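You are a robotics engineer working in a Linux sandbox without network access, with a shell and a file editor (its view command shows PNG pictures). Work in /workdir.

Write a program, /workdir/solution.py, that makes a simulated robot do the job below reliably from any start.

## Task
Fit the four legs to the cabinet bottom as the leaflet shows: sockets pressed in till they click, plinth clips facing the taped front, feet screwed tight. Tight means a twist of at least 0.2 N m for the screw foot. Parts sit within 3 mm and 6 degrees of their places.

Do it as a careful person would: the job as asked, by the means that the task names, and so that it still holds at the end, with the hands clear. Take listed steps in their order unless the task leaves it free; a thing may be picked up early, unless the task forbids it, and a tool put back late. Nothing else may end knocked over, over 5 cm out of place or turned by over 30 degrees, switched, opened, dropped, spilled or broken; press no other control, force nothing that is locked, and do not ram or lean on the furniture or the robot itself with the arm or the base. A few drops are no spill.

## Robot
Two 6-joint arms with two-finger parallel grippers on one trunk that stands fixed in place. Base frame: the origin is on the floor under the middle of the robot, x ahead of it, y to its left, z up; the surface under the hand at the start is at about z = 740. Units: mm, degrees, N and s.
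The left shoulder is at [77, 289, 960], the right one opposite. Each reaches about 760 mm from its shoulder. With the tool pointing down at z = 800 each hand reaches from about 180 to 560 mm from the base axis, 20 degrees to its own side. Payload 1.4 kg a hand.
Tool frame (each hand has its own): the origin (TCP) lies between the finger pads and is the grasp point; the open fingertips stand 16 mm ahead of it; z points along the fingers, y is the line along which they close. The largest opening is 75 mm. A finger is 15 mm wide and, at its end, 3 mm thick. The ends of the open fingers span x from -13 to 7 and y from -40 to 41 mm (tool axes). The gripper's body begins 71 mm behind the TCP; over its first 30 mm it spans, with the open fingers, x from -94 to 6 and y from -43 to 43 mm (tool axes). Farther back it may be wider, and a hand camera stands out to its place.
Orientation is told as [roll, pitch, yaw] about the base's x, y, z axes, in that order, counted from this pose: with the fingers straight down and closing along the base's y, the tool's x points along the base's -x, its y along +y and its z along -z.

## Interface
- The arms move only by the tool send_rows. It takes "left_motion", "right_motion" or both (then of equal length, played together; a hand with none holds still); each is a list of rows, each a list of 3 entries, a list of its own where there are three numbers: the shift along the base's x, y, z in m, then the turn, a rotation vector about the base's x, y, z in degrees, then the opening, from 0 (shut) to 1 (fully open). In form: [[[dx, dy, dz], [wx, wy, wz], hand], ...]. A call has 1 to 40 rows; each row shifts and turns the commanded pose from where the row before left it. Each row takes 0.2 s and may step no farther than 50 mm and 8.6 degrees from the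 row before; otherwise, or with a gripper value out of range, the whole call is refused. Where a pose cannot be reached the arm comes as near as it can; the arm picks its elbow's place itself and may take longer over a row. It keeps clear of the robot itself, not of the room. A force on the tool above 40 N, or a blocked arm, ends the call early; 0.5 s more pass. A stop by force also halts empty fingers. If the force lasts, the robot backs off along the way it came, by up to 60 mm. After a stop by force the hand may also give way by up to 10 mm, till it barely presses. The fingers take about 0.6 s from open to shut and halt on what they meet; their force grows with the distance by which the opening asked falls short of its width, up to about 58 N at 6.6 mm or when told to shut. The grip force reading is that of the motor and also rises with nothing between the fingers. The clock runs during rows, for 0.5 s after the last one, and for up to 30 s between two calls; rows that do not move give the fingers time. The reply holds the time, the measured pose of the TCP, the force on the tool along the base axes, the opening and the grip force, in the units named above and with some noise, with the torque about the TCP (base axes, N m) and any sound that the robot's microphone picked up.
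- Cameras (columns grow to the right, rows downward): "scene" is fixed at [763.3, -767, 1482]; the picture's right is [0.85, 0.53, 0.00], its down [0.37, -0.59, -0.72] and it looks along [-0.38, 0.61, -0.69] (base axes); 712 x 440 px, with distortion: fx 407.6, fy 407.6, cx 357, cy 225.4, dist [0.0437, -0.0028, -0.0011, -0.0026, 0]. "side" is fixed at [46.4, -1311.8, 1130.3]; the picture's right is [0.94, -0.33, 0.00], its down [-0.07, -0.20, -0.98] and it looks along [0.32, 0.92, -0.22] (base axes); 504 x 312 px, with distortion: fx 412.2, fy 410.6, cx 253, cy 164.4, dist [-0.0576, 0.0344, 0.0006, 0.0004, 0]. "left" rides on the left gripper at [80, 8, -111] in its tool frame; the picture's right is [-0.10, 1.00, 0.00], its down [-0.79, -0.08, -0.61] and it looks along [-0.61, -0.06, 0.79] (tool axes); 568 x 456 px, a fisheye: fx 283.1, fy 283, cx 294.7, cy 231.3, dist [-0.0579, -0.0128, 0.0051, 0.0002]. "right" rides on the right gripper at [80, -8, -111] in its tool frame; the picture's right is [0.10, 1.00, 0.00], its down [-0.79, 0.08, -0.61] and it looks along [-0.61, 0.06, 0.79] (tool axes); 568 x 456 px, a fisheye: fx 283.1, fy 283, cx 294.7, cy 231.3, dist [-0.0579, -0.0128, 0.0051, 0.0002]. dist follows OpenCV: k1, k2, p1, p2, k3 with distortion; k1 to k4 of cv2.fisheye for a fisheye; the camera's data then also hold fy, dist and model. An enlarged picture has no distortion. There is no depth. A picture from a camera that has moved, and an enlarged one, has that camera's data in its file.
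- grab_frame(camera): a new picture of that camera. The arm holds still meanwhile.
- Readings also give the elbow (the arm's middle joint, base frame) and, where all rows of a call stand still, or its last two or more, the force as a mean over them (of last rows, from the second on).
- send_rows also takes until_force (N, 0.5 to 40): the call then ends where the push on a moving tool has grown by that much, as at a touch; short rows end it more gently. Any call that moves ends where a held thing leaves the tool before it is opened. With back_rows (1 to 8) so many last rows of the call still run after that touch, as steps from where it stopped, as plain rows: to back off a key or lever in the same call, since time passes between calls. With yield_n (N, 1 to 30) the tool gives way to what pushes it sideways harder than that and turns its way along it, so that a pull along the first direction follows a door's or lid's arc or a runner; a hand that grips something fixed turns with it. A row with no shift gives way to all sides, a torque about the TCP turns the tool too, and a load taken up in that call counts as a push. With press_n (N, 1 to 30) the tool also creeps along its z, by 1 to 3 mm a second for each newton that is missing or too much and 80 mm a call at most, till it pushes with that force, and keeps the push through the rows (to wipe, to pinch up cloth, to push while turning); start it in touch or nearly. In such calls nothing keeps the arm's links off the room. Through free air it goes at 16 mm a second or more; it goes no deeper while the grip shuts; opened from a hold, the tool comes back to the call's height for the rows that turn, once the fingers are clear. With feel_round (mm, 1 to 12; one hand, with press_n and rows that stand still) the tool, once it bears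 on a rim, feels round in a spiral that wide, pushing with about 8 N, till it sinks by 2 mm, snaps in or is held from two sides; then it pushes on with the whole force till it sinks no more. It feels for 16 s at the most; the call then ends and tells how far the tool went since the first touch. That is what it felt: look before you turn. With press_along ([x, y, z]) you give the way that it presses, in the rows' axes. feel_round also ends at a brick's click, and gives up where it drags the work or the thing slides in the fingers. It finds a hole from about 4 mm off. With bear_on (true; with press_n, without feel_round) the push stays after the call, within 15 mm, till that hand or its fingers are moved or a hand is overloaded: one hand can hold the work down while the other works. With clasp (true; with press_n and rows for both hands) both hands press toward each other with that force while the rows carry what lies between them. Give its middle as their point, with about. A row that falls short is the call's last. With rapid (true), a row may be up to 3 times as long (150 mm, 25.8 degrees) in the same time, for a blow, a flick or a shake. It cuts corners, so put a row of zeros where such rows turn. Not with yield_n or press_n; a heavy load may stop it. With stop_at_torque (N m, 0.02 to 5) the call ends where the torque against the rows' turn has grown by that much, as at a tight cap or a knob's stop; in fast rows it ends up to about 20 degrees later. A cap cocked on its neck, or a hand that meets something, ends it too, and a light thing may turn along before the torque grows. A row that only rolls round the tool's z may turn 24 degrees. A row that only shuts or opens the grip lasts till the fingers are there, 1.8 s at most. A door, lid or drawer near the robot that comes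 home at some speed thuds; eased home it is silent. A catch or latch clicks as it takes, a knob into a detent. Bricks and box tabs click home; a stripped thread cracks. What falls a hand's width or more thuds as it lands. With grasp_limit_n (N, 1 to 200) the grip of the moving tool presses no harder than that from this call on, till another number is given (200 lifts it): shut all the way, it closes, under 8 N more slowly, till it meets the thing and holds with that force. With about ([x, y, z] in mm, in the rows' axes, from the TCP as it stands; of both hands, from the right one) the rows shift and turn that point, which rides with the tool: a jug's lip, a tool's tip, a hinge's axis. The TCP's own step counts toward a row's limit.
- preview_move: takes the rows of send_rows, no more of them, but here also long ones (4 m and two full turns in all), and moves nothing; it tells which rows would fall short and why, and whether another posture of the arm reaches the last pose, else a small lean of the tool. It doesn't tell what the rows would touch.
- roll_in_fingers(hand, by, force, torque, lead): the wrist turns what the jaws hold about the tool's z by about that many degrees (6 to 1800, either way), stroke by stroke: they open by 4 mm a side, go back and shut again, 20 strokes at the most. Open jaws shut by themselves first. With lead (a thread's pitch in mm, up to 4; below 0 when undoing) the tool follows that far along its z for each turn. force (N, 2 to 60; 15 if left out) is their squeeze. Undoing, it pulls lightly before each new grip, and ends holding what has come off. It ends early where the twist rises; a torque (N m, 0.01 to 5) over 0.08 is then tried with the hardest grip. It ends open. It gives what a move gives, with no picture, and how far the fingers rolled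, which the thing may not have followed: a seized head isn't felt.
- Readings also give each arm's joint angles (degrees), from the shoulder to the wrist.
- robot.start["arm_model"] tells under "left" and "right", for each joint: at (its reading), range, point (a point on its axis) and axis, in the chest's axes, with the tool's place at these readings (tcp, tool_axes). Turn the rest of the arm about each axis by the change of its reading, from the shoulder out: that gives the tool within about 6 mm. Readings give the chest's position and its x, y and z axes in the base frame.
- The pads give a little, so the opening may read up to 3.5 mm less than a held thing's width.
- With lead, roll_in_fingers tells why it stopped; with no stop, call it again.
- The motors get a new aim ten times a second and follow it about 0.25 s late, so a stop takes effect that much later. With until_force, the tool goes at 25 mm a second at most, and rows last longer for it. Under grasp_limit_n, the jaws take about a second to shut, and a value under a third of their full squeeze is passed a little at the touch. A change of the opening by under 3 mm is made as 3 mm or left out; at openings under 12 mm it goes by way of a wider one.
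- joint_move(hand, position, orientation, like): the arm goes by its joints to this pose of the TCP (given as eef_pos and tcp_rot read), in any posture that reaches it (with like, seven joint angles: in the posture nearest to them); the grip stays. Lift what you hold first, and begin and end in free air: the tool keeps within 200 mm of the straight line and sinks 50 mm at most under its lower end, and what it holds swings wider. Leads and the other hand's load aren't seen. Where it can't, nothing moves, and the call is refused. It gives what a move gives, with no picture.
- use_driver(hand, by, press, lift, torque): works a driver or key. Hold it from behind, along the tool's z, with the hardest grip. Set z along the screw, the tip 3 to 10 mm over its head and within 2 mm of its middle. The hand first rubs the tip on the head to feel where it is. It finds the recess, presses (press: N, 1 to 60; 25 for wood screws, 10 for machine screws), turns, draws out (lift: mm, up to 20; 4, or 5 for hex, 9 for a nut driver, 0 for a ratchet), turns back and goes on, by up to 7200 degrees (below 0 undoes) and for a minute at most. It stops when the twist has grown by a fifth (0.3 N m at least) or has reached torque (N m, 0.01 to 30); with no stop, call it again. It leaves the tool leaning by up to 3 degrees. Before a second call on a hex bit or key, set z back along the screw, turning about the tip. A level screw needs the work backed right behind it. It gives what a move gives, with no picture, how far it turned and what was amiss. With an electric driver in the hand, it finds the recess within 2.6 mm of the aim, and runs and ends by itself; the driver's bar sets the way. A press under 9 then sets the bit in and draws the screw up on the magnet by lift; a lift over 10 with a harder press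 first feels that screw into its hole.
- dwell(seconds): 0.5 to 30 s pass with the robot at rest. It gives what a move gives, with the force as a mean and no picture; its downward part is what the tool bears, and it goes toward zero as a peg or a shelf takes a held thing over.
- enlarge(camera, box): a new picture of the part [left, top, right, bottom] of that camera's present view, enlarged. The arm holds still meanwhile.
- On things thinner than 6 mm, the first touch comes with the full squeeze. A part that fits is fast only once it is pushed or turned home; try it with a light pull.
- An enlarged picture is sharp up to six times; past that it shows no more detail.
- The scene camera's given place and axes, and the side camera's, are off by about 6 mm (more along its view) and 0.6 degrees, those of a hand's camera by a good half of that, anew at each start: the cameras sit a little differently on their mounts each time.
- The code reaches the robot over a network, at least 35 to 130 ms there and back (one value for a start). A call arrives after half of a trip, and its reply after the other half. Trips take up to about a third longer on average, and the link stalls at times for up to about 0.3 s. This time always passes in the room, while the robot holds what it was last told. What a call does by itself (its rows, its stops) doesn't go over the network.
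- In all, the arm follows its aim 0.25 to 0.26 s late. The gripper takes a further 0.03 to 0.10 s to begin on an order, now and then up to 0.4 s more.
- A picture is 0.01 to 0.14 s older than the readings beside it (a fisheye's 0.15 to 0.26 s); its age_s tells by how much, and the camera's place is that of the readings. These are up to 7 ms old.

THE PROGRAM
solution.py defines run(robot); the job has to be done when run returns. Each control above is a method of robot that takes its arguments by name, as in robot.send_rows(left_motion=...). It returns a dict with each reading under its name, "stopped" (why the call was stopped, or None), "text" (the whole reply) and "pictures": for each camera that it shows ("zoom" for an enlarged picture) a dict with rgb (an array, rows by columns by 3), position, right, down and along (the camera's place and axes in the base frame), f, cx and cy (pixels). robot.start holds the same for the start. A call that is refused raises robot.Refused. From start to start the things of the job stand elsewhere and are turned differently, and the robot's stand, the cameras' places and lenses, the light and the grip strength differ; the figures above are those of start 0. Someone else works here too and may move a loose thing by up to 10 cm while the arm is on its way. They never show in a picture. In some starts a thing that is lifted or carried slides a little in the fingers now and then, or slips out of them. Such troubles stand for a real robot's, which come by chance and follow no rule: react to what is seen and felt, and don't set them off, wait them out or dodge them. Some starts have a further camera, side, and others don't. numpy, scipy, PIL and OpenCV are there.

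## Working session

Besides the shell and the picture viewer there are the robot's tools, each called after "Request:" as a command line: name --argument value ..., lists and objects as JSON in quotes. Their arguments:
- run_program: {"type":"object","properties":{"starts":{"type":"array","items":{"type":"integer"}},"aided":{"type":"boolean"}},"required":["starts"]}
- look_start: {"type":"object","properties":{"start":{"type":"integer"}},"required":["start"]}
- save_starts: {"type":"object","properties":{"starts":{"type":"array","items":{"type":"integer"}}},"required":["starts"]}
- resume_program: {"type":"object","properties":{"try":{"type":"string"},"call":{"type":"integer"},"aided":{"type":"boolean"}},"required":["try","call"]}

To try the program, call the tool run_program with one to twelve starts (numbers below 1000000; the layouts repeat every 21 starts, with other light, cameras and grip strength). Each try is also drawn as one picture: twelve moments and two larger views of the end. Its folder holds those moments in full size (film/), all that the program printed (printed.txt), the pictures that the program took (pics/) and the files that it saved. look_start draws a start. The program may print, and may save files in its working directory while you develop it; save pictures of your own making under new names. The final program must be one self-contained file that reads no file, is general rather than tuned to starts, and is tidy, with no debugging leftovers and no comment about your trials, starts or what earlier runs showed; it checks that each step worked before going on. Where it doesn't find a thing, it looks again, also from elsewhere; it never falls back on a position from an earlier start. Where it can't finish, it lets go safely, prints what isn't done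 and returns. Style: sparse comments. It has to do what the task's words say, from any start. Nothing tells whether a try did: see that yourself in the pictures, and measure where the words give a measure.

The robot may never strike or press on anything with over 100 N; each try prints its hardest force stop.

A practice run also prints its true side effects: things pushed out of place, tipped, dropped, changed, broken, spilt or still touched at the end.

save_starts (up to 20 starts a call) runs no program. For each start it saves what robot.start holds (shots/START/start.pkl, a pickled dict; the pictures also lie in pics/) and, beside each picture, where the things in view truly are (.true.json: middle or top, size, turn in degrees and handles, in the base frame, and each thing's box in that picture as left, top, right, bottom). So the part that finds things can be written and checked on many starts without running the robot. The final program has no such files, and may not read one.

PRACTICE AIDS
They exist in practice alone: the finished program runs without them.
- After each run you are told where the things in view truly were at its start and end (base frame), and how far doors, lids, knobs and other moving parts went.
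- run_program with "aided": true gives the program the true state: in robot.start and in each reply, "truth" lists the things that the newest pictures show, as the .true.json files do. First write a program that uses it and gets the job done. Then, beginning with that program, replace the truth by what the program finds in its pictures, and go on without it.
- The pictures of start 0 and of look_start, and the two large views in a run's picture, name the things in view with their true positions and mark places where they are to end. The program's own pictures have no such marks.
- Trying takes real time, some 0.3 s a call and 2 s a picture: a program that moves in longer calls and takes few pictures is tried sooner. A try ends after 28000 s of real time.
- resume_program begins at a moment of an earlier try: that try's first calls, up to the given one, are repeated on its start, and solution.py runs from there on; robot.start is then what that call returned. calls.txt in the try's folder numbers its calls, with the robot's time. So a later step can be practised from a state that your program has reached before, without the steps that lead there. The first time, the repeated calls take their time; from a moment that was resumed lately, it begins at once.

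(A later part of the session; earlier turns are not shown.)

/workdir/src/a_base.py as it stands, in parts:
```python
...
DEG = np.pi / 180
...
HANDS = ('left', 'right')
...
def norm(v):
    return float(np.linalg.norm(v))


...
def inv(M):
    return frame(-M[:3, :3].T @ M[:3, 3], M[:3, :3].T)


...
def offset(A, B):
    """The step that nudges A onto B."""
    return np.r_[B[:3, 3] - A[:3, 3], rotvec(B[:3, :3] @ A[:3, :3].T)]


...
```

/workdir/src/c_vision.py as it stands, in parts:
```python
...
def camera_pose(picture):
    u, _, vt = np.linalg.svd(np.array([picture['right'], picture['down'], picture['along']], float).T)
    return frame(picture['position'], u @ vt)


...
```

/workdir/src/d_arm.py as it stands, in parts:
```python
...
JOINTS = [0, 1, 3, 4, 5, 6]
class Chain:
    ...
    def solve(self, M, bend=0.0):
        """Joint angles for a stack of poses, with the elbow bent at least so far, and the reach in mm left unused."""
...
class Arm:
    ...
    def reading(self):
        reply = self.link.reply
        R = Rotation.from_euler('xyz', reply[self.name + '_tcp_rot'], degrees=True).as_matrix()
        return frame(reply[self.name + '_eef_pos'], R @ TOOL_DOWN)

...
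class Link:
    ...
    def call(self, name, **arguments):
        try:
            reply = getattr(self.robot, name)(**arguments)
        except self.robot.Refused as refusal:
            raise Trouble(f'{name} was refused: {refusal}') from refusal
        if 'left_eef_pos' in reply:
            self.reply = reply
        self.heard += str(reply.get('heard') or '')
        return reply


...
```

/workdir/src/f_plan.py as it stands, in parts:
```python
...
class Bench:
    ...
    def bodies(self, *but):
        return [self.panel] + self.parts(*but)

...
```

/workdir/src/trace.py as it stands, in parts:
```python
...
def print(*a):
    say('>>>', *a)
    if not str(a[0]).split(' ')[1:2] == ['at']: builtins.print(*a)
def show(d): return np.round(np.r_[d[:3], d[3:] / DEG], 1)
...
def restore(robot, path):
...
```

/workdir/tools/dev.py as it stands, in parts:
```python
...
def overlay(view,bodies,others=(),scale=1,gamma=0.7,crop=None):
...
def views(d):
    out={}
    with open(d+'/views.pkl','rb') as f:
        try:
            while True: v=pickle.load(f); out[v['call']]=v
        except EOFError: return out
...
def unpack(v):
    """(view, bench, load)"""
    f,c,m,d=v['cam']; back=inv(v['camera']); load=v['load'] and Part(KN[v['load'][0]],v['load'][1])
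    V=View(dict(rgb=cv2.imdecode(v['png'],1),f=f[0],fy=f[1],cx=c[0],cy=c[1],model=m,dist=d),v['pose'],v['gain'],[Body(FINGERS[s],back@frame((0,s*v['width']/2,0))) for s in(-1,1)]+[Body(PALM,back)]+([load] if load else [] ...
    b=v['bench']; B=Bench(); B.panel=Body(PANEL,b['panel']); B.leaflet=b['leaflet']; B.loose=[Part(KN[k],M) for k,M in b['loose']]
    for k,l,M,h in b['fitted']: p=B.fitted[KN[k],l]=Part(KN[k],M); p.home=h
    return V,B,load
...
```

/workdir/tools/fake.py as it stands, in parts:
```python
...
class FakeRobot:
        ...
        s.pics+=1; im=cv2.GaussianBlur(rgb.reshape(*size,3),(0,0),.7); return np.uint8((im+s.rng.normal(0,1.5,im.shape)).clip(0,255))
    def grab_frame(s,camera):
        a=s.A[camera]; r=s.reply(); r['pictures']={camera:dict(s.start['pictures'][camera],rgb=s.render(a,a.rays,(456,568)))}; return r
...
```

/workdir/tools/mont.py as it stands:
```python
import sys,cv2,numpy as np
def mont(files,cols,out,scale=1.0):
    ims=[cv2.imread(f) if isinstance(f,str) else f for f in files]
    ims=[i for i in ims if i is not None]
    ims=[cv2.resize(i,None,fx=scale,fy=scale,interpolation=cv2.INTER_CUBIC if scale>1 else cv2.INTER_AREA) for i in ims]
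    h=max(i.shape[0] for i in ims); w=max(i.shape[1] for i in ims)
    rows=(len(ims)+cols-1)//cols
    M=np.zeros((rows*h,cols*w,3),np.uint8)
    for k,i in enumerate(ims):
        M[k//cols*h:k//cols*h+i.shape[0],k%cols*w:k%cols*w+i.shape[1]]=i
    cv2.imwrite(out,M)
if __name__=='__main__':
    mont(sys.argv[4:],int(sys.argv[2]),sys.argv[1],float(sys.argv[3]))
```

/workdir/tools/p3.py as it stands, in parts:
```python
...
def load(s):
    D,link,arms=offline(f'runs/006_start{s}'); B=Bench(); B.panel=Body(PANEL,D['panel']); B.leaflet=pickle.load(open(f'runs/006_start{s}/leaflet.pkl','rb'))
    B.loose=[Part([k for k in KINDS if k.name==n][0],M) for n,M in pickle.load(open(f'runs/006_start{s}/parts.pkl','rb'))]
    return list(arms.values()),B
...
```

```bash
cd /workdir && cat src/trace.py tools/dev.py tools/ed.py /tmp/c5.py; wc -l tools/*.py; ls runs
```

```text
import pickle, time, os, traceback, builtins
np.set_printoptions(precision=1, suppress=True, linewidth=200)
T = dict(calls=0, t=0.0, share=0.0, view=None, job=None, truth={}, log=[], t0=time.time(), n=0, stop=None)
OUT = globals().get('OUT', '.')
_f = open(OUT + '/dev.txt', 'w')
def say(*a): builtins.print('%4d %4.0f' % (T['calls'], T['t']), *a, file=_f, flush=True)
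def print(*a):
    say('>>>', *a)
    if not str(a[0]).split(' ')[1:2] == ['at']: builtins.print(*a)
def show(d): return np.round(np.r_[d[:3], d[3:] / DEG], 1)
def where(M): return '(%.1f %.1f %.1f y%.1f l%.1f)' % (*M[:3, 3], yaw_of(M) / DEG, lean_of(M) / DEG)
def hand(arm, M): return '%s(%.0f %.0f %.0f h%.0f t%.0f r%.0f room%.0f)' % (arm.name[0], *M[:3, 3], np.arctan2(-M[0, 1], M[1, 1]) / DEG, np.arctan2(-M[2, 0], -M[2, 2]) / DEG, np.arcsin(M[2, 1]) / DEG, arm.joints_for(M)[1])
def forces(arm): r = arm.link.reply; return 'F%s T%.2f w%.1f' % (np.array(r[arm.name + '_ft_force']), r[arm.name + '_ft_torque'][2], arm.width())
def snap(tag, bodies, others=(), view=None):
    view = view or T['view']; scale = 1.4 if view.model == 'fisheye' else 1
    im = cv2.resize((255 * (view.raw[:, :, ::-1] / 255.) ** 0.7).astype(np.uint8), None, fx=scale, fy=scale, interpolation=cv2.INTER_CUBIC)
    for b in bodies:
        e = Edges(view, b, [o for o in list(bodies) + list(others) if o not in view.riders], 1)
        for u, o in zip(e.uv, e.outer) if e.count else ():
            x, y = np.rint((u + .5) * scale - .5).astype(int); im[max(y, 0):y + 2, max(x, 0):x + 2] = (0, 255, 0) if o else (255, 0, 255)
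    cv2.putText(im, '%d %s' % (T['calls'], tag), (5, 20), 0, .7, (0, 0, 255), 2)
    cv2.imwrite(OUT + '/s%04d_%s.jpg' % (T['calls'], tag), im, [cv2.IMWRITE_JPEG_QUALITY, 85])
def truly(p):
    near = [t for t in T['truth'] if p.kind.name in t['name']]
    if not near: return ''
    t = min(near, key=lambda t: norm(np.array(t['centre']) - p.middle()))
    return 'TRUE d%s y%s t%s' % (np.array(t['centre']) - p.middle(), t['yaw'], t['tilt'])
def hook(owner, name, before=None, after=None):
    raw = owner.__dict__[name]; static = isinstance(raw, staticmethod); f = raw.__func__ if static else raw
    def g(*a, **k):
        s = before(*a, **k) if before else None; r = None
        try:
            r = f(*a, **k); return r
        finally:
            try:
                if after: after(s, r, *a, **k)
            except Exception: say('TRACE', name, traceback.format_exc(limit=-1))
    setattr(owner, name, staticmethod(g) if static else g)
def _called(s, r, self, name, **k):
    T['calls'] += 1; r = r or {}; T['t'] = r.get('t', T['t'])
    if r.get('truth'): T['truth'] = r['truth'] if isinstance(r['truth'], list) else r['truth'].get('things', [])
    if r.get('stopped') or r.get('heard'): say('   !', r.get('stopped') and r['stopped'][:90], r.get('heard') or '')
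    T['log'].append((T['calls'], name, k, {a: b for a, b in r.items() if a not in ('pictures', 'text')}))
def _calling(self, name, **k):
    if T.get('since') and T['t'] - T['since'] > T.get('patience', 400): T['since'] = None; print('OUT OF PATIENCE'); raise Enough
hook(Link, 'call', _calling, _called)
def _looked(s, r, self, *a):
    if r is None: return
    T['view'] = r
    if T['job'].bench.loose or T['job'].bench.fitted:
        with open(OUT + '/views.pkl', 'ab') as f: pickle.dump(dict(call=T['calls'], arm=self.name, pose=r.pose, gain=self.gain, camera=self.camera, width=self.width(), load=self.load and (self.load.kind.name, self.load.pose), bench=benchdata(T['job'].bench), png=cv2.imencode('.png', r.raw)[1], cam=(r.focal, r.centre, r.model, r.dist)), f)
hook(Arm, 'look', None, _looked)
_rate, _fit = rate, fit
def rate(views, body, others=()):
    r = _rate(views, body, others); T['share'], T['rated'] = r[0], body; return r
def share(b, others=()): return '%.2f' % _rate([T['view']], b, others)[0]
def benchdata(B): return dict(panel=B.panel.pose, leaflet=B.leaflet, loose=[(p.kind.name, p.pose) for p in B.loose], fitted=[(k.name, l, p.pose, p.home) for (k, l), p in B.fitted.items()])
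def keep(job):
    pickle.dump(dict(bench=benchdata(job.bench), start={k: v for k, v in T['start'].items()}, parked=[a.name for a in job.parked], arm=job.arm.name,
        arms={a.name: {k: getattr(a, k) for k in ('errors', 'gain', 'camera', 'sights', 'q', 'aim', 'command', 'heading', 'play', 'opening')} for a in job.arms}), open(OUT + '/state%04d.pkl' % T['calls'], 'wb'))
    pickle.dump(T['log'], open(OUT + '/log.pkl', 'wb'))
class Enough(BaseException): pass
def _install(self, kind, leg):
    say('==', kind.name, leg, 'real %.0f' % (time.time() - T['t0'])); keep(self); T['n'] += 1; T['since'] = T['t']
    if T['stop'] and T['stop'](kind, leg): raise Enough
hook(Job, 'install', _install)
hook(Scout, 'calibrate', None, lambda s, r, self, arm, sc: say('calibrated', arm.name, len(arm.sights), arm.sights and '%.2f' % arm.misfit(), self.bench.panel and where(self.bench.panel.pose)))
hook(Scout, 'survey', None, lambda s, r, self, *a: say('survey', a, ' '.join('%s(%.0f %.0f l%.0f)' % (p.kind.name[0], *p.middle()[:2], lean_of(p.pose) / DEG) for p in self.bench.loose)))
hook(Scout, 'follow_panel', lambda self, arm: self.bench.panel.pose, lambda s, r, self, arm: (say('panel', show(offset(s, self.bench.panel.pose)), '%.2f' % T['share']), snap('panel', self.bench.bodies())))
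hook(Job, 'choose', lambda *a: time.process_time(), lambda s, r, self, *a: r and say(' choose', where(r[0].pose), hand(r[1], r[0].pose @ r[2].pose), 'w%.0f' % r[2].width, 'cpu %.1f' % (time.process_time() - s)))
hook(Scout, 'sight_loose', lambda self, arm, p: p.pose, lambda s, r, self, arm, p: (say(' loose', show(offset(s, p.pose)), share(p, self.bench.bodies(p)), truly(p)), snap('loose', [p], self.bench.bodies(p))))
hook(Job, 'reach_for', None, lambda s, r, self, p, g: say(' reach', r, show(offset(p.pose @ g.pose, self.arm.pose()))))
hook(Job, 'squeeze', None, lambda s, r, self: say(' squeeze', r, forces(self.arm)))
hook(Scout, 'sight_load', lambda arm, v: arm.held(), lambda s, r, arm, v: (say(' load', r, show(offset(s, arm.held())), share(arm.load), truly(Part(arm.load.kind, arm.pose() @ arm.held()))), snap('load', [arm.load])))
hook(Scout, 'sight_seat', None, lambda s, r, self, arm, leg, seat: T['rated'] is not arm.load and (say(' seat', r is not None and show(offset(seat, r)), '%.2f' % T['share'], show(offset(self.bench.panel.pose if arm.load.kind is SOCKET else self.bench.fitted[SOCKET if arm.load.kind is TUBE else TUBE, leg].pose, T['rated'].pose))), snap('load', [arm.load, T['rated']], [b for b in self.bench.parts() if norm(b.pose[:3, 3] - T['rated'].pose[:3, 3]) > 8])))
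hook(Planner, 'destination', lambda *a: time.process_time(), lambda s, r, self, arm, g, leg: say(' dest', r and (r[1], r[2], where(r[0]), hand(arm, r[0] @ g.pose)), 'cpu %.1f' % (time.process_time() - s)))
hook(Planner, 'stroke', None, lambda s, r, self, seat, a: r and say(' stroke', hand(r[0], seat @ turn(EZ, r[2]) @ r[1].pose), 'span %.0f' % ((r[2] - r[3]) / DEG)))
def _rel(job, seat): return show(offset(seat, job.arm.pose() @ job.arm.held()))
hook(Job, 'sink', lambda self, seat, *a: (T['calls'], _rel(self, seat)), lambda s, r, self, seat, *a: say(' sink', r, s[1], '->', self.arm.load and _rel(self, seat), 'calls', T['calls'] - s[0], forces(self.arm)))
hook(Job, 'press_in', None, lambda s, r, self: say(' press', r, self.arm.load and where(inv(self.bench.panel.pose) @ self.arm.pose() @ self.arm.held()), forces(self.arm)))
def _release(self):
    a = self.arm; say(' release', a.load and where(inv(self.bench.panel.pose) @ a.pose() @ a.held()), forces(a))
hook(Job, 'release', _release)
hook(Job, 'sight_fitted', None, lambda s, r, self, p, leg: (say(' fitted', show(offset(self.bench.seat_of(p, leg), p.pose)), share(p, self.bench.bodies(p)), truly(p)), snap('fitted', [p], self.bench.bodies(p))))
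def _tighten(self, *a): T['turning'] = True
hook(Job, 'tighten', _tighten, lambda s, r, self, p, leg: (T.pop('turning'), say(' tight', p.home, '%.1f' % (p.pose[2, 3] - PANEL_Z - 82))))
hook(Arm, 'send', lambda self, *a, **k: (self.pose(), len(self.rows)), lambda s, r, self, *a, **k: T.get('turning') and self.opening == 0 and s[1] != 2 and say('   turn', s[1], show(offset(s[0], self.pose()))[[2, 5]], forces(self)))
def restore(robot, path):
    D = pickle.load(open(path, 'rb')); K = {k.name: k for k in KINDS}; B = D['bench']
    class F: start = D['start']
    job = Job(F); job.link.robot, job.link.reply = robot, robot.start; T['start'] = D['start']; T['calls'] = int(path[-8:-4])
    for a in job.arms:
        for k, v in D['arms'][a.name].items(): k == 'lag' or setattr(a, k, v)
        if a.name in D['parked']: job.parked.add(a)
        if a.name == D['arm']: job.arm = a
    job.bench.panel, job.bench.leaflet, job.bench.loose = Body(PANEL, B['panel']), B['leaflet'], [Part(K[k], M) for k, M in B['loose']]
    for k, l, M, home in B['fitted']: p = job.bench.fitted[K[k], l] = Part(K[k], M); p.home = home
    job.leaflet_finder = LeafletFinder(job.bench.panel); job.prepare = lambda: None
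    done = {key for key, p in job.bench.fitted.items() if p.home}; legs = job.legs; job.legs = lambda kind: [l for l in legs(kind) if (kind, l) not in done]
    return job
def traced(robot, state=None, stop=None):
    T['start'] = robot.start; T['stop'] = stop
    job = T['job'] = restore(robot, state) if state else Job(robot)
    for stage in (job.work, job.clear_away):
        try: stage()
        except (Trouble, np.linalg.LinAlgError) as trouble: print(f'Giving up: {trouble}.')
        except Enough: pass
        except Exception: print(traceback.format_exc(limit=-4))
    job.report(); keep(job); say('END real %.0f' % (time.time() - T['t0']))
import sys,glob,json,pickle,time
sys.path.insert(0,'/workdir/tools')
from mont import mont
for _f in sorted(glob.glob('/workdir/src/[a-z]_*.py')): exec(compile(open(_f).read(),_f,'exec'))
np.set_printoptions(precision=2,suppress=True,linewidth=200)
def loadpic(f):
    p=json.load(open(f[:-4]+'.json')); p['rgb']=cv2.imread(f)[:,:,::-1].copy(); return p
def overlay(view,bodies,others=(),scale=1,gamma=0.7,crop=None):
    im=(255*(view.raw[:,:,::-1]/255.)**gamma).astype(np.uint8)
    im=cv2.resize(im,None,fx=scale,fy=scale,interpolation=cv2.INTER_CUBIC); alluv=[]
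    for b in bodies:
        e=Edges(view,b,[o for o in list(bodies)+list(others) if o not in view.riders],1)
        if e.count:
            alluv.append(e.uv)
            for u,o in zip(e.uv,e.outer):
                x,y=np.rint((u+.5)*scale-.5).astype(int); im[max(y,0):y+2,max(x,0):x+2]=(0,255,0) if o else (255,0,255)
    if crop and alluv:
        u=np.vstack(alluv)*scale; c=(u.min(0)+u.max(0))/2; r=max((u.max(0)-u.min(0)).max()*.6,30)
        im=cv2.warpAffine(im,np.array([[crop/2/r,0,crop/2-c[0]*crop/2/r],[0,crop/2/r,crop/2-c[1]*crop/2/r]]),(crop,crop),flags=cv2.INTER_LINEAR)
    return im
def truth(s):
    th={}
    for f in glob.glob(f'/workdir/shots/{s%21}/pics/*.true.json'):
        for t in json.load(open(f))['things']: th[(t['name'],tuple(t['centre']))]=t
    return list(th.values())
class Fake:
    def __init__(self,start): self.start=start
def offline(run):
    D=pickle.load(open(run+'/log.pkl','rb')); D.update(pickle.load(open(run+'/cal.pkl','rb'))); link=Link(Fake(D['start'])); arms={h:Arm(link,h) for h in HANDS}
    for h,a in arms.items():
        for k,v in D['arms'][h].items(): setattr(a,k,v)
    return D,link,arms
def thick(t,arm,w=75):
    p=dict(rgb=t['raw'],f=t['focal'][0],fy=t['focal'][1],cx=t['centre'][0],cy=t['centre'][1],model=t['model'],dist=t['dist'])
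    back=inv(arm.camera)
    v=View(p,t['pose'],arm.gain,[Body(FINGERS[s],back@frame((0,s*w/2,0))) for s in(-1,1)]+[Body(PALM,back)]); v.reading,v.play=t['reading'],t['play']; return v
def truepanel(s):
    t=[t for t in truth(s) if 'panel' in t['name']][0]; return level(*t['centre'][:2],758,t['turn']*DEG if 'turn' in t else t['yaw']*DEG)
def views(d):
    out={}
    with open(d+'/views.pkl','rb') as f:
        try:
            while True: v=pickle.load(f); out[v['call']]=v
        except EOFError: return out
KN={k.name:k for k in KINDS}
def unpack(v):
    """(view, bench, load)"""
    f,c,m,d=v['cam']; back=inv(v['camera']); load=v['load'] and Part(KN[v['load'][0]],v['load'][1])
    V=View(dict(rgb=cv2.imdecode(v['png'],1),f=f[0],fy=f[1],cx=c[0],cy=c[1],model=m,dist=d),v['pose'],v['gain'],[Body(FINGERS[s],back@frame((0,s*v['width']/2,0))) for s in(-1,1)]+[Body(PALM,back)]+([load] if load else []))
    b=v['bench']; B=Bench(); B.panel=Body(PANEL,b['panel']); B.leaflet=b['leaflet']; B.loose=[Part(KN[k],M) for k,M in b['loose']]
    for k,l,M,h in b['fitted']: p=B.fitted[KN[k],l]=Part(KN[k],M); p.home=h
    return V,B,load
def show(d): return np.round(np.r_[d[:3], d[3:] / DEG], 1)
def edit(p,*pairs):
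    p='/workdir/'+p; s=open(p).read()
    for a,b in pairs:
        assert s.count(a)==1,(s.count(a),a); s=s.replace(a,b)
    open(p,'w').write(s)
def between(p,a,b,new):
    p='/workdir/'+p; s=open(p).read(); i=s.index(a); j=s.index(b,i+1); open(p,'w').write(s[:i]+new+s[j:])
exec(open('/workdir/tools/dev.py').read())
src=open('src/trace.py').read()
exec(src[src.index('def show'):src.index('def forces')]); exec(src[src.index('def restore'):src.index('def traced')]); T={}
class R: pass
D=pickle.load(open('runs/016_start17/state0185.pkl','rb')); R.start=D['start']
job=restore(R,'runs/016_start17/state0185.pkl'); B=job.bench
print(where(B.panel.pose))
for p in B.loose: print(p.kind.name, where(p.pose), p.middle(), p.pose[:3,2])
p=[p for p in B.loose if p.kind is SOCKET][0]
for arm in job.arms:
    tools=np.array([p.pose@g.pose for g in GRASPS[SOCKET]]); room=arm.joints_for(tools)[1]; up=arm.joints_for(frame(EZ*15)@tools)[1]
    relief=Relief(B,B.parts(p),ground=(*p.middle()[:2],p.corners()[:,2].min()))
    gap=relief.clearance(np.array([apply(p.pose,g.points) for g in GRASPS[SOCKET]]))
    ok=(tools[:,2,2]<-0.2)&(gap>-3)
    for i in sorted(np.flatnonzero(ok),key=lambda i:-room[i])[:14]:
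        g=GRASPS[SOCKET][i]; print(hand(arm,tools[i]),'up %.0f gap %.1f w%.0f'%(up[i],gap[i],g.width),g.final, np.round(arm.joints_for(tools[i])[0]/DEG))
print('----'); base=p.pose
for spin in (0,np.pi):
    p.pose=base@turn(EZ,spin); t=time.time(); P=Planner(job.arms,B,SOCKET); W=P.ways(p,(92,-104),B.parts(p)); print(spin,len(W),time.time()-t)
    for c,arm,g in sorted(W,key=lambda w:w[0])[:3]:
        d=P.destination(arm,g,(92,-104)); print('  ',round(float(c),1),hand(arm,p.pose@g.pose),d and (d[1],where(d[0]),hand(arm,d[0]@g.pose)))
print('====')
for spin in (0,np.pi):
  p.pose=base@turn(EZ,spin); print('lean dir in part', p.pose[2,:3]); arm=job.arms[0]
  P=Planner(job.arms,B,SOCKET); relief=Relief(B,B.parts(p),ground=(*p.middle()[:2],p.corners()[:,2].min()))
  costs=grasp_costs(arm,p.pose[None],P.grasps,relief)[0]; rest,by=P.onward((92,-104))
  print('stations',len(P.stations),'usable',(rest<NEVER).sum(), 'by rest', [(round(l,2),int(((abs(P.stations[:,2,2]-l)<.01)&(rest<NEVER)).sum())) for l in np.unique(P.stations[:,2,2].round(2))])
  for i in np.flatnonzero(costs<NEVER):
    g=P.grasps[i]; print(i,costs[i],hand(arm,p.pose@g.pose),hand(arm,g.pose)[:40],'stations for it',(P.table[arm][:,i]<NEVER).sum(),by[arm][i])
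print(SOCKET.rests[1][2,:3])
   29 tools/c1.py
   46 tools/cal1.py
   28 tools/cal2.py
   25 tools/cal3.py
   37 tools/cal4.py
   26 tools/cases.py
   20 tools/d1.py
   15 tools/d2.py
   13 tools/d3.py
   53 tools/dev.py
    7 tools/ed.py
   20 tools/f1.py
   24 tools/f2.py
    6 tools/f3.py
   23 tools/f4.py
   37 tools/f5.py
   18 tools/f6.py
  159 tools/fake.py
   15 tools/j1.py
    7 tools/j2.py
   10 tools/l1.py
   12 tools/l2.py
   24 tools/lag.py
   13 tools/mont.py
   10 tools/p1.py
   14 tools/p2.py
   29 tools/p3.py
   16 tools/p4.py
   13 tools/p5.py
   15 tools/recal.py
   39 tools/shapefit.py
   10 tools/t1.py
   11 tools/t2.py
    9 tools/t3.py
   26 tools/util.py
    6 tools/v1.py
  865 total
002_start0
003_start0
004_start0
004_start10
005_start0
006_start0
006_start1
006_start11
006_start13
006_start14
006_start17
006_start18
006_start19
006_start4
006_start5
006_start7
006_start8
007_start0
008_start0
009_start0
010_start0
011_start0
012_start0
013_start0
014_start0
015_start0
016_start0
016_start13
016_start17
016_start19
016_start4
016_start7
017_start13
018_start21
018_start24
018_start25
018_start27
018_start28
018_start29
018_start31
018_start34
018_start36
018_start38
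018_start39
018_start40
```

```bash
cd /workdir && grep -n "== foot" runs/018_start31/dev.txt; awk '$1>=262 && $1<=300' runs/018_start31/dev.txt | cut -c1-200; ls runs/018_start31 | tr '\n' ' ' | cut -c1-3000
```

```text
144: 260  497 == foot (92, 104) real 1221
 263  506  loose [-1.7  1.4  1.9  0.1  0.6 -0.6] 0.85 TRUE d[-29.1  31.9  -0.3] y-90.0 t0
 263  506  choose (496.9 -356.9 749.3 y17.9 l0.7) r(495 -358 789 h33 t24 r0 room116) w57 cpu 0.2
 266  512  reach True [-1.2  0.8 -1.3  0.3  0.3 -0. ]
 267  513  squeeze True F[-1.1  0.1  2.2] T0.02 w56.5
 268  515  dest (True, True, '(573.2 -131.0 840.0 y21.0 l0.0)', 'r(571 -133 878 h36 t25 r-0 room60)') cpu 0.0
 270  518  load False [ 0.1 -0.2 -0.4 -0.3  0.  -2. ] 0.88 TRUE d[-27.3  31.   -1. ] y-87.0 t1
 270  518  seat [-1.   3.3  0.7  0.   0.   0. ] 0.83 [-1.2  2.8  0.7 -0.3  0.1  0.2]
 275  525  sink True [ 0.3  0.1 21.8 -0.2  0.1 -0.4] -> [ 0.4  0.  15.9 -0.4  0.2 -0.2] calls 1 F[3.2 1.7 4.8] T-0.03 w56.5
 276  528  release (87.5 103.7 97.1 y65.3 l1.1) F[-5.5 -2.9  2.7] T0.16 w56.5
 278  531  fitted [-0.3  4.3 15.8 -0.6  0.8  0.8] 0.90 TRUE d[-28.2  29.6   0.2] y-126.0 t1
 278  531  stroke r(574 -133 879 h101 t40 r0 room18) span 150
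 285  549 panel [-0.6  1.6  0.   0.   0.  -0.2] 0.86
 288  558  fitted [-0.3  4.3 15.8  0.   0.   5. ] 0.12 TRUE d[-27.   29.6   0.2] y-126.0 t1
 288  558  tight False 15.8
 288  558 >>> foot at (92, 104): it is not on its leg.
calls.txt dev.txt film film.png log.pkl pics printed.txt s0073_panel.jpg s0075_loose.jpg s0081_load.jpg s0091_fitted.jpg s0093_loose.jpg s0100_load.jpg s0110_fitted.jpg s0112_loose.jpg s0118_load.jpg s0129_fitted.jpg s0131_loose.jpg s0137_load.jpg s0144_fitted.jpg s0147_loose.jpg s0153_load.jpg s0162_fitted.jpg s0164_loose.jpg s0171_load.jpg s0182_fitted.jpg s0184_loose.jpg s0190_load.jpg s0199_fitted.jpg s0201_loose.jpg s0208_load.jpg s0214_loose.jpg s0220_load.jpg s0226_fitted.jpg s0228_loose.jpg s0235_load.jpg s0242_fitted.jpg s0244_loose.jpg s0251_load.jpg s0260_fitted.jpg s0263_loose.jpg s0270_load.jpg s0278_fitted.jpg s0285_panel.jpg s0288_fitted.jpg s0394_loose.jpg s0400_load.jpg s0402_panel.jpg s0404_load.jpg s0415_panel.jpg s0417_fitted.jpg solution.py state0073.pkl state0091.pkl state0110.pkl state0129.pkl state0144.pkl state0162.pkl state0182.pkl state0199.pkl state0226.pkl state0242.pkl state0260.pkl state0461.pkl views.pkl 
```

```bash
cd /workdir && python3 tools/mont.py v/m.png 2 0.9 runs/018_start31/s0278_fitted.jpg runs/018_start31/s0288_fitted.jpg; cat runs/018_start24/printed.txt | tail -30; ls runs/018_start24/film
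```

```text
All four legs are fitted.
00_0s.png
01_53s.png
02_110s.png
03_164s.png
04_231s.png
05_322s.png
06_503s.png
07_691s.png
08_855s.png
09_1011s.png
10_1253s.png
11_1421s.png
```

View /workdir/v/m.png

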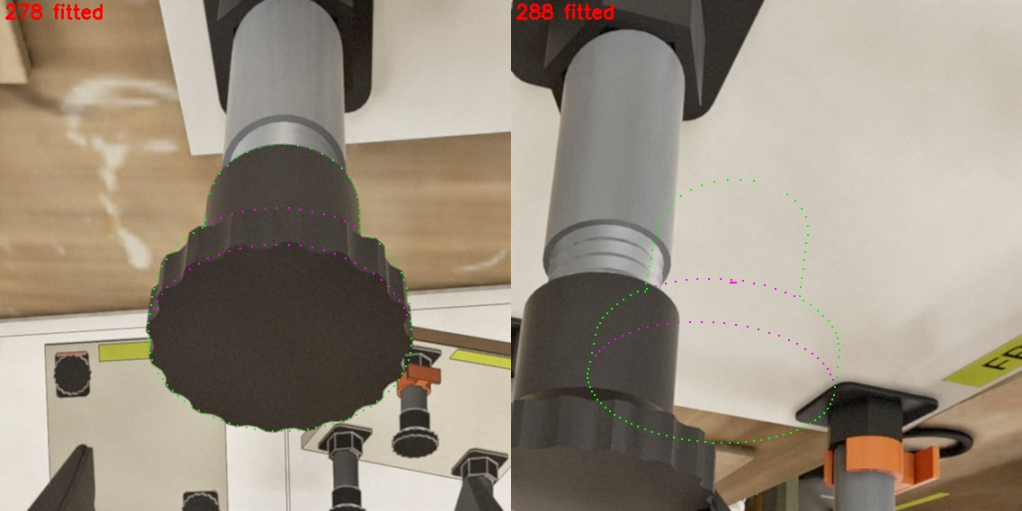

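```bash
cd /workdir && cat > /tmp/a1.py <<'E'
exec(open('/workdir/tools/dev.py').read())
src=open('src/trace.py').read()
exec(src[src.index('def show'):src.index('def forces')]); exec(src[src.index('def restore'):src.index('def traced')]); T={}
class R: pass
def boot(path):
    D=pickle.load(open(path,'rb')); R.start=D['start']; return restore(R,path)
E
cat > /tmp/a2.py <<'E'
exec(open('/tmp/a1.py').read())
job=boot('runs/018_start31/state0260.pkl'); L=pickle.load(open('runs/018_start31/log.pkl','rb'))
arm=job.arms[1]
print(arm.chain.limits.T/DEG)
print('errors',arm.errors[:3],arm.errors[3:6]/DEG,arm.errors[6:9],arm.errors[9:12]/DEG,arm.errors[12:18]/DEG,arm.errors[18:22]/DEG,arm.errors[22:25]/DEG,arm.errors[25:])
for n,name,k,r in L:
    if 276<=n<=288 and 'right_eef_pos' in r:
        job.link.reply=r
        print(n,name,r['right_eef_pos'],r['right_tcp_rot'],np.array(r['right_joint angles'])[JOINTS],arm.chain.solve(arm.reading())[0]/DEG, r.get('stopped'), r['right_ft_force'])
print(np.array([arm.chain.solve(s[0])[0]/DEG for s in arm.sights]))
E
python3 /tmp/a2.py
```

```text
[[-148.  -88.    2.  -88.    2. -118.]
 [ 173.  118.  175.   88.  178.  118.]]
errors [ 52.52 -25.98   2.56] [ 0.07 -0.94  0.37] [-0.13 -1.22 -0.28] [-0.56  0.1   0.15] [-0.    0.37  0.79  4.48  0.59 -6.15] [ 0.03 -0.04  0.5   0.25] [ 0.03 -0.01 -0.03] [-0.55 -1.55  0.45]
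276 send_rows [541.8, -82.4, 902.8] [6.3, -27.3, -14.0] [ 25.3  44.4  62.   48.  101.8  35.1] [ 25.29  44.44  62.04  47.97 101.75  35.08] None [-5.5, -2.9, 2.7]
277 send_rows [544.1, -83.7, 954.5] [6.6, -27.4, -13.9] [ 25.   45.6  48.2  60.3 101.4  34.6] [ 24.97  45.62  48.26  60.23 101.38  34.63] None [-12.0, -5.1, -4.4]
279 send_rows [567.6, -85.8, 946.9] [-12.4, -41.5, 103.9] [ 15.2  57.5  30.9  74.1  50.  -77.6] [ 15.17  57.94  30.16  74.52  50.04 -77.65] None [2.1, 1.6, -1.0]
281 send_rows [397.6, -106.3, 1001.1] [11.0, -18.4, 18.0] [25.4 17.3 80.3 62.8 81.4  7.1] [25.38 17.37 80.11 62.91 81.41  7.09] None [2.7, 1.6, 2.6]
283 send_rows [235.7, -453.3, 981.3] [0.1, -9.4, -41.5] [-41.2  -7.6 110.5  67.7  90.    0.3] [-41.18  -7.58 110.47  67.71  89.95   0.31] None [1.5, -0.7, 0.2]
284 send_rows [235.7, -453.3, 981.2] [0.1, -9.4, -41.5] [-41.2  -7.6 110.5  67.7  90.    0.3] [-41.18  -7.58 110.49  67.69  89.95   0.31] None [1.2, -0.9, 0.4]
286 send_rows [235.6, -453.3, 981.2] [0.1, -9.4, -41.5] [-41.2  -7.6 110.5  67.7  90.    0.3] [-41.2   -7.59 110.51  67.69  89.95   0.3 ] None [1.2, -0.4, -0.7]
287 send_rows [569.0, -86.6, 949.6] [-13.1, -41.6, 104.0] [ 15.   57.1  31.2  73.5  50.  -77.3] [ 15.04  57.17  31.18  73.53  50.03 -77.32] None [-12.4, -1.1, -5.8]
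[[ 21.96  32.88  58.75  73.62  87.86  -7.68]
 [ 35.6   13.86 109.81  25.51  87.54  14.64]
 [ 57.84 -12.6  147.22 -11.73 107.4   20.15]
 [ 65.04  -5.48 130.25  32.73 136.64  65.94]
 [ 58.59  39.95  68.11  80.76 115.67 102.2 ]
 [ 32.76   9.17 110.61  56.51  65.5  109.62]
 [ 10.16 -41.41 155.66  14.36  64.72 -16.85]
 [ -0.66   6.13 126.33  -3.19  58.06 -30.64]
 [ 37.85  25.17  90.96  56.06  95.21 -83.22]
 [ 45.95 -18.49 129.96  60.64 105.79 -72.22]
 [ -3.42  15.54 110.1   54.45  44.47 -91.9 ]
 [ 10.59  50.78  54.89  79.13  41.86 -89.15]]
```

```bash
cd /workdir && cat > /tmp/a3.py <<'E'
exec(open('/tmp/a1.py').read())
job=boot('runs/018_start31/state0260.pkl'); L=pickle.load(open('runs/018_start31/log.pkl','rb'))
V=views('runs/018_start31'); ims=[]
for c in (278,280,288):
    v,B,load=unpack(V[c]); print(c,V[c]['cam'],v.size); print(v.pose)
    ims.append(cv2.resize(overlay(v,B.bodies()),(500,500)))
    print([ (n,name,k) for n,name,k,r in L if n==c])
cv2.imwrite('v/m.png',np.hstack(ims))
E
python3 /tmp/a3.py; ls runs/018_start31/pics | head -100 | tail -40 | tr '\n' ' '
```

```text
278 (array([804.7, 804.7]), array([297.8, 611.3]), None, None) [568 568]
[[   0.      0.47    0.88  453.34]
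 [   1.      0.03   -0.02 -123.84]
 [  -0.04    0.88   -0.47 1012.39]
 [   0.      0.      0.      1.  ]]
[(278, 'enlarge', {'camera': 'right', 'box': [212, 58, 370, 216]})]
280 (array([654.2, 654.2]), array([ 37., 601.]), None, None) [568 568]
[[  -0.95   -0.24   -0.22  630.97]
 [  -0.26    0.16    0.95 -246.53]
 [  -0.2     0.96   -0.21  971.71]
 [   0.      0.      0.      1.  ]]
[(280, 'enlarge', {'camera': 'right', 'box': [285, 52, 450, 217]})]
288 (array([670.7, 670.7]), array([ 25.1, 601.8]), None, None) [568 568]
[[  -0.95   -0.25   -0.2   631.56]
 [  -0.25    0.16    0.96 -249.69]
 [  -0.21    0.95   -0.21  974.  ]
 [   0.      0.      0.      1.  ]]
[(288, 'enlarge', {'camera': 'right', 'box': [289, 55, 451, 217]})]
071_right.json 071_right.png 074_right.json 074_right.png 076_right.json 076_right.png 079_right.json 079_right.png 081_right.json 081_right.png 084_right.json 084_right.png 086_right.json 086_right.png 088_right.json 088_right.png 092_left.json 092_left.png 095_zoom.json 095_zoom.png 102_left.json 102_left.png 113_zoom.json 113_zoom.png 116_zoom.json 116_zoom.png 124_left.json 124_left.png 135_zoom.json 135_zoom.png 137_zoom.json 137_zoom.png 144_left.json 144_left.png 157_zoom.json 157_zoom.png 159_zoom.json 159_zoom.png 166_left.json 166_left.png 
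```

View /workdir/v/m.png

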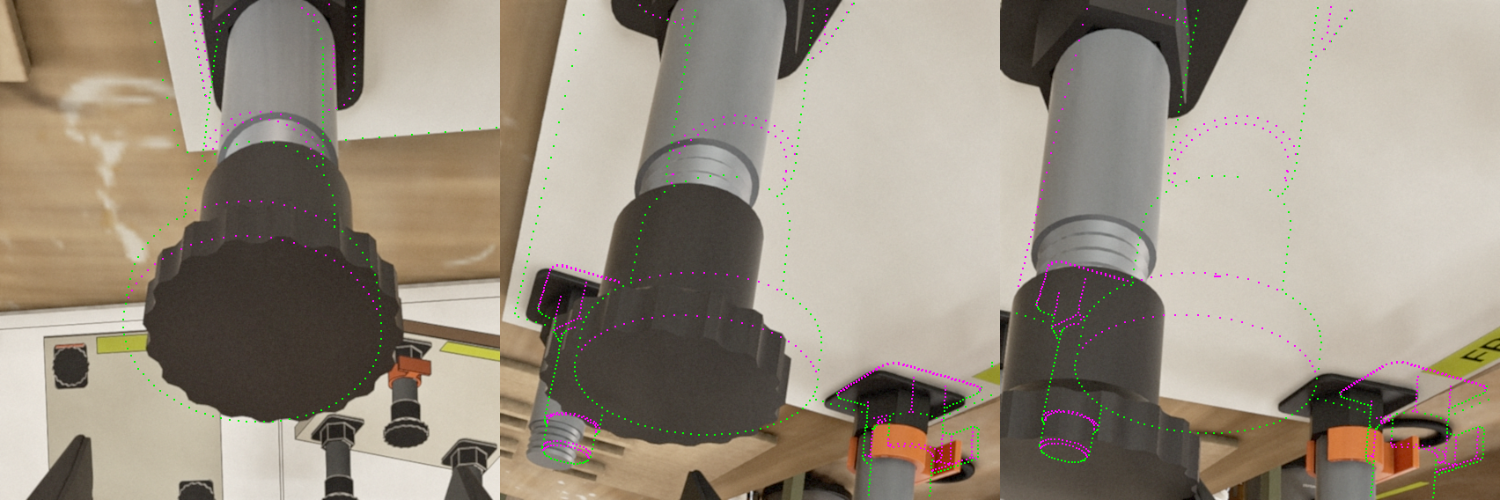

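```bash
cd /workdir && cat > /tmp/a4.py <<'E'
exec(open('/tmp/a1.py').read())
import os
for d in sorted(glob.glob('runs/018_start*')):
    job=boot(sorted(glob.glob(d+'/state*.pkl'))[0]); L=pickle.load(open(d+'/log.pkl','rb'))
    files=sorted(glob.glob(d+'/pics/*.json'),key=lambda f:int(os.path.basename(f).split('_')[0]))
    files=[f for f in files if not f.endswith('true.json') and not os.path.basename(f).startswith('000')]
    looks=[(i,n,k) for i,(n,name,k,r) in enumerate(L) if name in('enlarge','grab_frame')]
    print(d,len(files),len(looks))
    if len(files)!=len(looks): continue
    for f,(i,n,k) in zip(files,looks):
        p=json.load(open(f)); arm=job.arms[HANDS.index(k['camera'])]
        j=i
        while 'left_eef_pos' not in L[j][3]: j-=1
        job.link.reply=R.start; cam=inv(arm.reading())@camera_pose(R.start['pictures'][arm.name])
        job.link.reply=L[j][3]
        o=show(offset(arm.reading()@cam,camera_pose(p)))
        if norm(o[:3])>0.6 or norm(o[3:])>0.3 or (d.endswith('31') and n in(278,280,288)): print('  ',n,o,p.get('age_s'),L[j][1],len(L[j][2].get(arm.name+'_motion',[])))
E
python3 /tmp/a4.py 2>&1 | head -90
```

```text
runs/018_start21 138 138
   7 [ 0.2 -0.4 -0.5 -0.1  0.   0. ] 0.196 send_rows 11
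   9 [ 0.6 -0.5 -0.5 -0.1 -0.   0. ] 0.206 send_rows 9
   11 [ 0.6 -0.5 -0.3 -0.   0.   0. ] 0.213 send_rows 9
   13 [ 0.4 -0.8  0.2 -0.1  0.1  0.1] 0.206 send_rows 10
   15 [ 0.1 -1.9 -0.2 -0.1  0.   0.1] 0.215 send_rows 13
   19 [-0.6 -0.2 -0.1 -0.1 -0.1  0. ] 0.207 send_rows 11
   21 [-1.  -0.2 -0.2 -0.  -0.1 -0.1] 0.208 send_rows 10
   23 [-0.6 -0.4 -0.6  0.1 -0.   0. ] 0.221 send_rows 13
   31 [ 0.4 -0.4 -0.4 -0.1 -0.   0. ] 0.216 send_rows 12
   38 [ 0.4  0.7  0.1 -0.  -0.  -0.1] 0.24 send_rows 17
   42 [-0.6 -0.3 -0.6  0.  -0.  -0.1] 0.248 send_rows 12
   44 [-0.7 -0.3  0.1  0.   0.   0. ] 0.236 send_rows 12
   46 [-1.2 -0.2 -0.3  0.   0.1 -0. ] 0.227 send_rows 10
   50 [ 0.4  0.8  0.4 -0.1  0.  -0.1] 0.239 send_rows 10
   52 [ 0.   0.9  0.7 -0.   0.  -0.1] 0.246 send_rows 9
   54 [-0.3  2.1 -0.3 -0.   0.  -0. ] 0.258 send_rows 18
   56 [ 0.3  2.   0.4 -0.1  0.   0. ] 0.227 send_rows 12
   58 [-0.   1.8  0.3 -0.   0.  -0.1] 0.244 send_rows 8
   60 [-0.   1.4  0.8 -0.   0.  -0.1] 0.249 send_rows 10
   62 [-0.7 -0.1  0.2 -0.   0.  -0. ] 0.238 send_rows 26
   66 [ 0.4  1.3  0.   0.  -0.  -0. ] 0.25 send_rows 12
   68 [ 0.6  0.3 -0.1  0.   0.  -0. ] 0.237 send_rows 10
   93 [-0.9 -1.   0.   0.  -0.1  0. ] 0.21 send_rows 25
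   112 [-0.7 -0.4 -0.2  0.1 -0.   0. ] 0.204 send_rows 25
   125 [ 0.7 -0.  -0.4 -0.1 -0.   0. ] 0.193 send_rows 11
   134 [ 0.3 -0.7 -0.4 -0.1  0.   0.1] 0.215 send_rows 20
   141 [ 0.6 -1.   0.  -0.1  0.1  0. ] 0.193 send_rows 11
   143 [ 0.5 -0.9 -0.1 -0.   0.1  0. ] 0.213 send_rows 13
   161 [0.5 0.9 0.4 0.  0.  0. ] 0.245 send_rows 17
   167 [ 0.6  0.3  0.3  0.   0.  -0. ] 0.253 send_rows 13
   175 [ 0.4  0.6  0.6 -0.  -0.  -0.1] 0.255 send_rows 12
   184 [ 0.4  1.1  0.8 -0.  -0.  -0. ] 0.256 send_rows 20
   192 [ 0.7 -0.9 -0.3 -0.   0.1  0. ] 0.21 send_rows 36
   194 [-0.3  0.5 -0.4  0.1 -0.   0. ] 0.22 send_rows 36
   196 [ 0.6 -1.3 -0.2 -0.   0.1 -0. ] 0.197 send_rows 36
   203 [-0.4  0.4 -0.9  0.   0.   0. ] 0.199 send_rows 29
   213 [-0.5  0.1 -0.9  0.   0.   0. ] 0.202 send_rows 12
   216 [-0.1 -0.   0.7 -0.   0.1 -0. ] 0.247 send_rows 19
   223 [ 0.3  1.4  0.4  0.  -0.  -0.1] 0.252 send_rows 18
   229 [-0.4 -0.2 -0.4  0.1  0.  -0. ] 0.206 send_rows 19
   231 [ 0.6 -0.9 -0.2 -0.1  0.1 -0. ] 0.197 send_rows 36
   237 [-0.3  0.5 -0.5  0.1 -0.   0. ] 0.194 send_rows 29
   247 [-0.1  0.5 -0.7  0.1  0.1 -0. ] 0.219 send_rows 13
   249 [-0.9 -0.1 -0.1  0.  -0.1 -0. ] 0.222 send_rows 23
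   255 [ 0.9 -0.3 -0.4 -0.1  0.1 -0. ] 0.214 send_rows 20
   270 [-0.8 -0.5 -0.1  0.  -0.1  0. ] 0.224 send_rows 16
   274 [ 0.4 -0.2 -0.4 -0.1 -0.   0. ] 0.196 send_rows 12
   287 [ 1.  -1.1 -0.4 -0.1  0.1  0. ] 0.2 send_rows 21
   296 [ 0.5 -1.  -0.1 -0.   0.1  0.1] 0.202 send_rows 11
   299 [-1.5 -0.1 -0.2  0.  -0.  -0. ] 0.229 send_rows 16
   304 [ 0.4  1.2  0.4  0.   0.  -0.1] 0.244 send_rows 27
   306 [0.7 0.9 0.6 0.  0.  0. ] 0.255 send_rows 5
   313 [0.4 0.4 0.4 0.  0.  0. ] 0.237 send_rows 11
   316 [-0.9 -0.6 -0.2 -0.  -0.1 -0. ] 0.212 send_rows 16
   320 [-1.  -0.3 -0.1 -0.  -0.  -0. ] 0.217 send_rows 14
   322 [ 0.6 -0.5 -0.2 -0.1 -0.  -0. ] 0.209 send_rows 19
   324 [ 0.6 -0.5  0.2 -0.  -0.   0. ] 0.195 send_rows 10
   326 [ 0.6  0.  -0.1 -0.1  0.  -0. ] 0.221 send_rows 9
   329 [ 0.4  1.2  0.3  0.   0.  -0.1] 0.256 send_rows 17
   331 [ 0.9  0.9 -0.2 -0.1  0.  -0. ] 0.249 send_rows 9
   333 [ 0.6  0.8  0.  -0.  -0.  -0. ] 0.235 send_rows 9
   336 [-0.5 -0.5  0.   0.1 -0.1  0. ] 0.201 send_rows 12
   340 [ 0.6 -0.4 -0.2 -0.1  0.  -0. ] 0.219 send_rows 12
   347 [-0.4 -0.2  0.5  0.   0.1 -0.1] 0.24 send_rows 14
   349 [ 0.6  0.5 -0.3 -0.   0.  -0.1] 0.231 send_rows 14
   351 [ 0.3  1.4 -0.1 -0.   0.  -0. ] 0.259 send_rows 12
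   353 [ 0.7  0.4  0.3 -0.   0.  -0. ] 0.246 send_rows 11
   365 [ 0.4  1.7  0.2  0.   0.  -0. ] 0.248 send_rows 19
   367 [ 0.4  0.6 -0.1 -0.   0.  -0.1] 0.237 send_rows 14
   369 [ 0.4  1.1  0.3 -0.   0.  -0. ] 0.254 send_rows 11
   372 [-0.6 -0.3  0.  -0.  -0.   0. ] 0.199 send_rows 13
   374 [ 0.6 -0.2 -0.1 -0.1  0.   0.1] 0.207 send_rows 13
   376 [ 0.8 -0.5 -0.2 -0.1 -0.   0. ] 0.204 send_rows 10
   380 [-0.6 -0.1  0.2  0.  -0.1 -0. ] 0.207 send_rows 11
   387 [ 0.8  0.9  0.  -0.   0.  -0. ] 0.236 send_rows 12
   389 [ 0.7  0.8  0.2  0.   0.  -0.1] 0.231 send_rows 7
   396 [ 0.2 -0.2 -0.6 -0.  -0.1 -0. ] 0.194 send_rows 11
   401 [ 0.4  1.8  0.5 -0.   0.1 -0.1] 0.236 send_rows 19
   403 [ 0.7  0.8 -0.2  0.   0.  -0. ] 0.236 send_rows 10
   405 [ 0.7  0.5  0.2 -0.1  0.   0. ] 0.256 send_rows 11
   408 [-0.8 -0.3 -0.1  0.1 -0.1  0. ] 0.221 send_rows 14
   419 [-0.4 -0.7 -0.1  0.   0.  -0. ] 0.26 send_rows 15
   421 [ 0.6  0.3 -0.2 -0.  -0.  -0.1] 0.247 send_rows 12
   423 [ 0.2  1.5  0.1 -0.   0.1 -0. ] 0.243 send_rows 15
   425 [ 0.6  0.9  0.2 -0.1  0.   0. ] 0.227 send_rows 11
   437 [-0.6 -0.5  0.  -0.  -0.1  0. ] 0.2 send_rows 20
   444 [-1.3 -1.1  0.   0.  -0.1 -0. ] 0.21 send_rows 16
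runs/018_start24 98 98
   5 [ 0.8 -0.  -0.4 -0.1  0.  -0. ] 0.224 send_rows 11
```

```bash
cd /workdir && sed -i 's/norm(o\[:3\])>0.6 or norm(o\[3:\])>0.3/norm(o[:3])>2.6 or norm(o[3:])>0.35/' /tmp/a4.py && python3 /tmp/a4.py 2>&1 | head -60; python3 - <<'E'
import pickle,numpy as np
L=pickle.load(open('/workdir/runs/018_start31/log.pkl','rb'))
for i,(n,name,k,r) in enumerate(L):
    if 278<=n<=290: print(n,name,r.get('t'),len(k.get('right_motion',[])),len(k.get('left_motion',[])),r.get('right_eef_pos'),r.get('right_joint angles'))
print(np.round([np.r_[np.array(a)*1000,b] for a,b,c in L[286][2]['right_motion']],1))
E
sed -n 285,292p runs/018_start31/calls.txt | cut -c1-200
```

```text
runs/018_start21 138 138
runs/018_start24 98 98
   498 [-0.7  2.7  0.1  0.1  0.1 -0. ] 0.195 send_rows 10
runs/018_start25 85 85
runs/018_start27 93 93
runs/018_start28 91 91
runs/018_start29 98 98
   376 [-1.3 -0.4 -1.4  0.1  0.4  0.1] 0.22 send_rows 11
runs/018_start31 148 148
   278 [ 0.   0.4 -0.4 -0.1  0.2  0.1] 0.229 send_rows 11
   280 [-0.5  1.6  0.8  0.1 -0.  -0. ] 0.2 send_rows 19
   288 [-1.3  1.1 -1.1 -0.   0.4 -0.1] 0.221 send_rows 22
runs/018_start34 101 101
runs/018_start36 91 91
runs/018_start38 94 94
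runs/018_start39 108 108
runs/018_start40 96 96
278 enlarge None 0 0 None None
279 send_rows 535.4 19 0 [567.6, -85.8, 946.9] [15.2, 57.5, 0.0, 30.9, 74.1, 50.0, -77.6]
280 enlarge None 0 0 None None
281 send_rows 539.3 15 0 [397.6, -106.3, 1001.1] [25.4, 17.3, 0.0, 80.3, 62.8, 81.4, 7.1]
282 grab_frame None 0 0 None None
283 send_rows 544.8 13 0 [235.7, -453.3, 981.3] [-41.2, -7.6, 0.0, 110.5, 67.7, 90.0, 0.3]
284 send_rows 549.1 0 18 [235.7, -453.3, 981.2] [-41.2, -7.6, 0.0, 110.5, 67.7, 90.0, 0.3]
285 grab_frame None 0 0 None None
286 send_rows 553.2 0 16 [235.6, -453.3, 981.2] [-41.2, -7.6, 0.0, 110.5, 67.7, 90.0, 0.3]
287 send_rows 558.4 22 0 [569.0, -86.6, 949.6] [15.0, 57.1, 0.0, 31.2, 73.5, 50.0, -77.3]
288 enlarge None 0 0 None None
289 send_rows 563.9 22 0 [207.7, -464.5, 983.3] [-53.8, -9.6, 0.0, 112.0, 69.2, 80.7, -6.5]
290 send_rows 568.0 0 17 [206.5, -462.8, 982.0] [-53.8, -9.6, 0.0, 112.5, 69.2, 80.7, -6.5]
[[12.   1.3  2.2  0.9 -0.7  3.3]
 [17.9  1.9  4.2  0.8 -0.8  6. ]
 [22.7  4.1  4.4  1.  -1.1  7.4]
 [23.   6.   3.2  1.  -1.1  7.4]
 [23.1  8.1  2.2  1.  -1.2  7.4]
 [23.  10.2  1.3  1.  -1.3  7.4]
 [22.7 12.4  0.3  1.  -1.4  7.4]
 [22.1 14.6 -0.6  1.  -1.5  7.4]
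 [21.3 16.9 -1.5  1.1 -1.6  7.3]
 [20.3 19.2 -2.4  1.1 -1.7  7.3]
 [19.  21.4 -3.2  1.2 -1.8  7.3]
 [17.4 23.5 -4.   1.3 -1.8  7.2]
 [15.6 25.6 -4.7  1.4 -1.9  7.2]
 [13.5 27.5 -5.4  1.5 -2.   7.1]
 [11.2 29.2 -6.   1.6 -2.1  7.1]
 [ 8.6 30.8 -6.6  1.8 -2.1  7. ]
 [ 5.8 32.1 -7.1  1.9 -2.2  7. ]
 [ 2.8 33.2 -7.5  2.1 -2.2  6.9]
 [-0.1 27.1 -6.3  1.8 -1.8  5.5]
 [-0.8 13.7 -3.2  1.  -0.9  2.7]
 [ 0.   0.   0.   0.   0.   0. ]
 [ 0.   0.   0.   0.   0.   0. ]]
285 549.2 s grab_frame
286 553.2 s send_rows
287 558.4 s send_rows
288 558.4 s enlarge
289 563.9 s send_rows
290 568.0 s send_rows
291 568.0 s grab_frame
292 570.8 s send_rows
```

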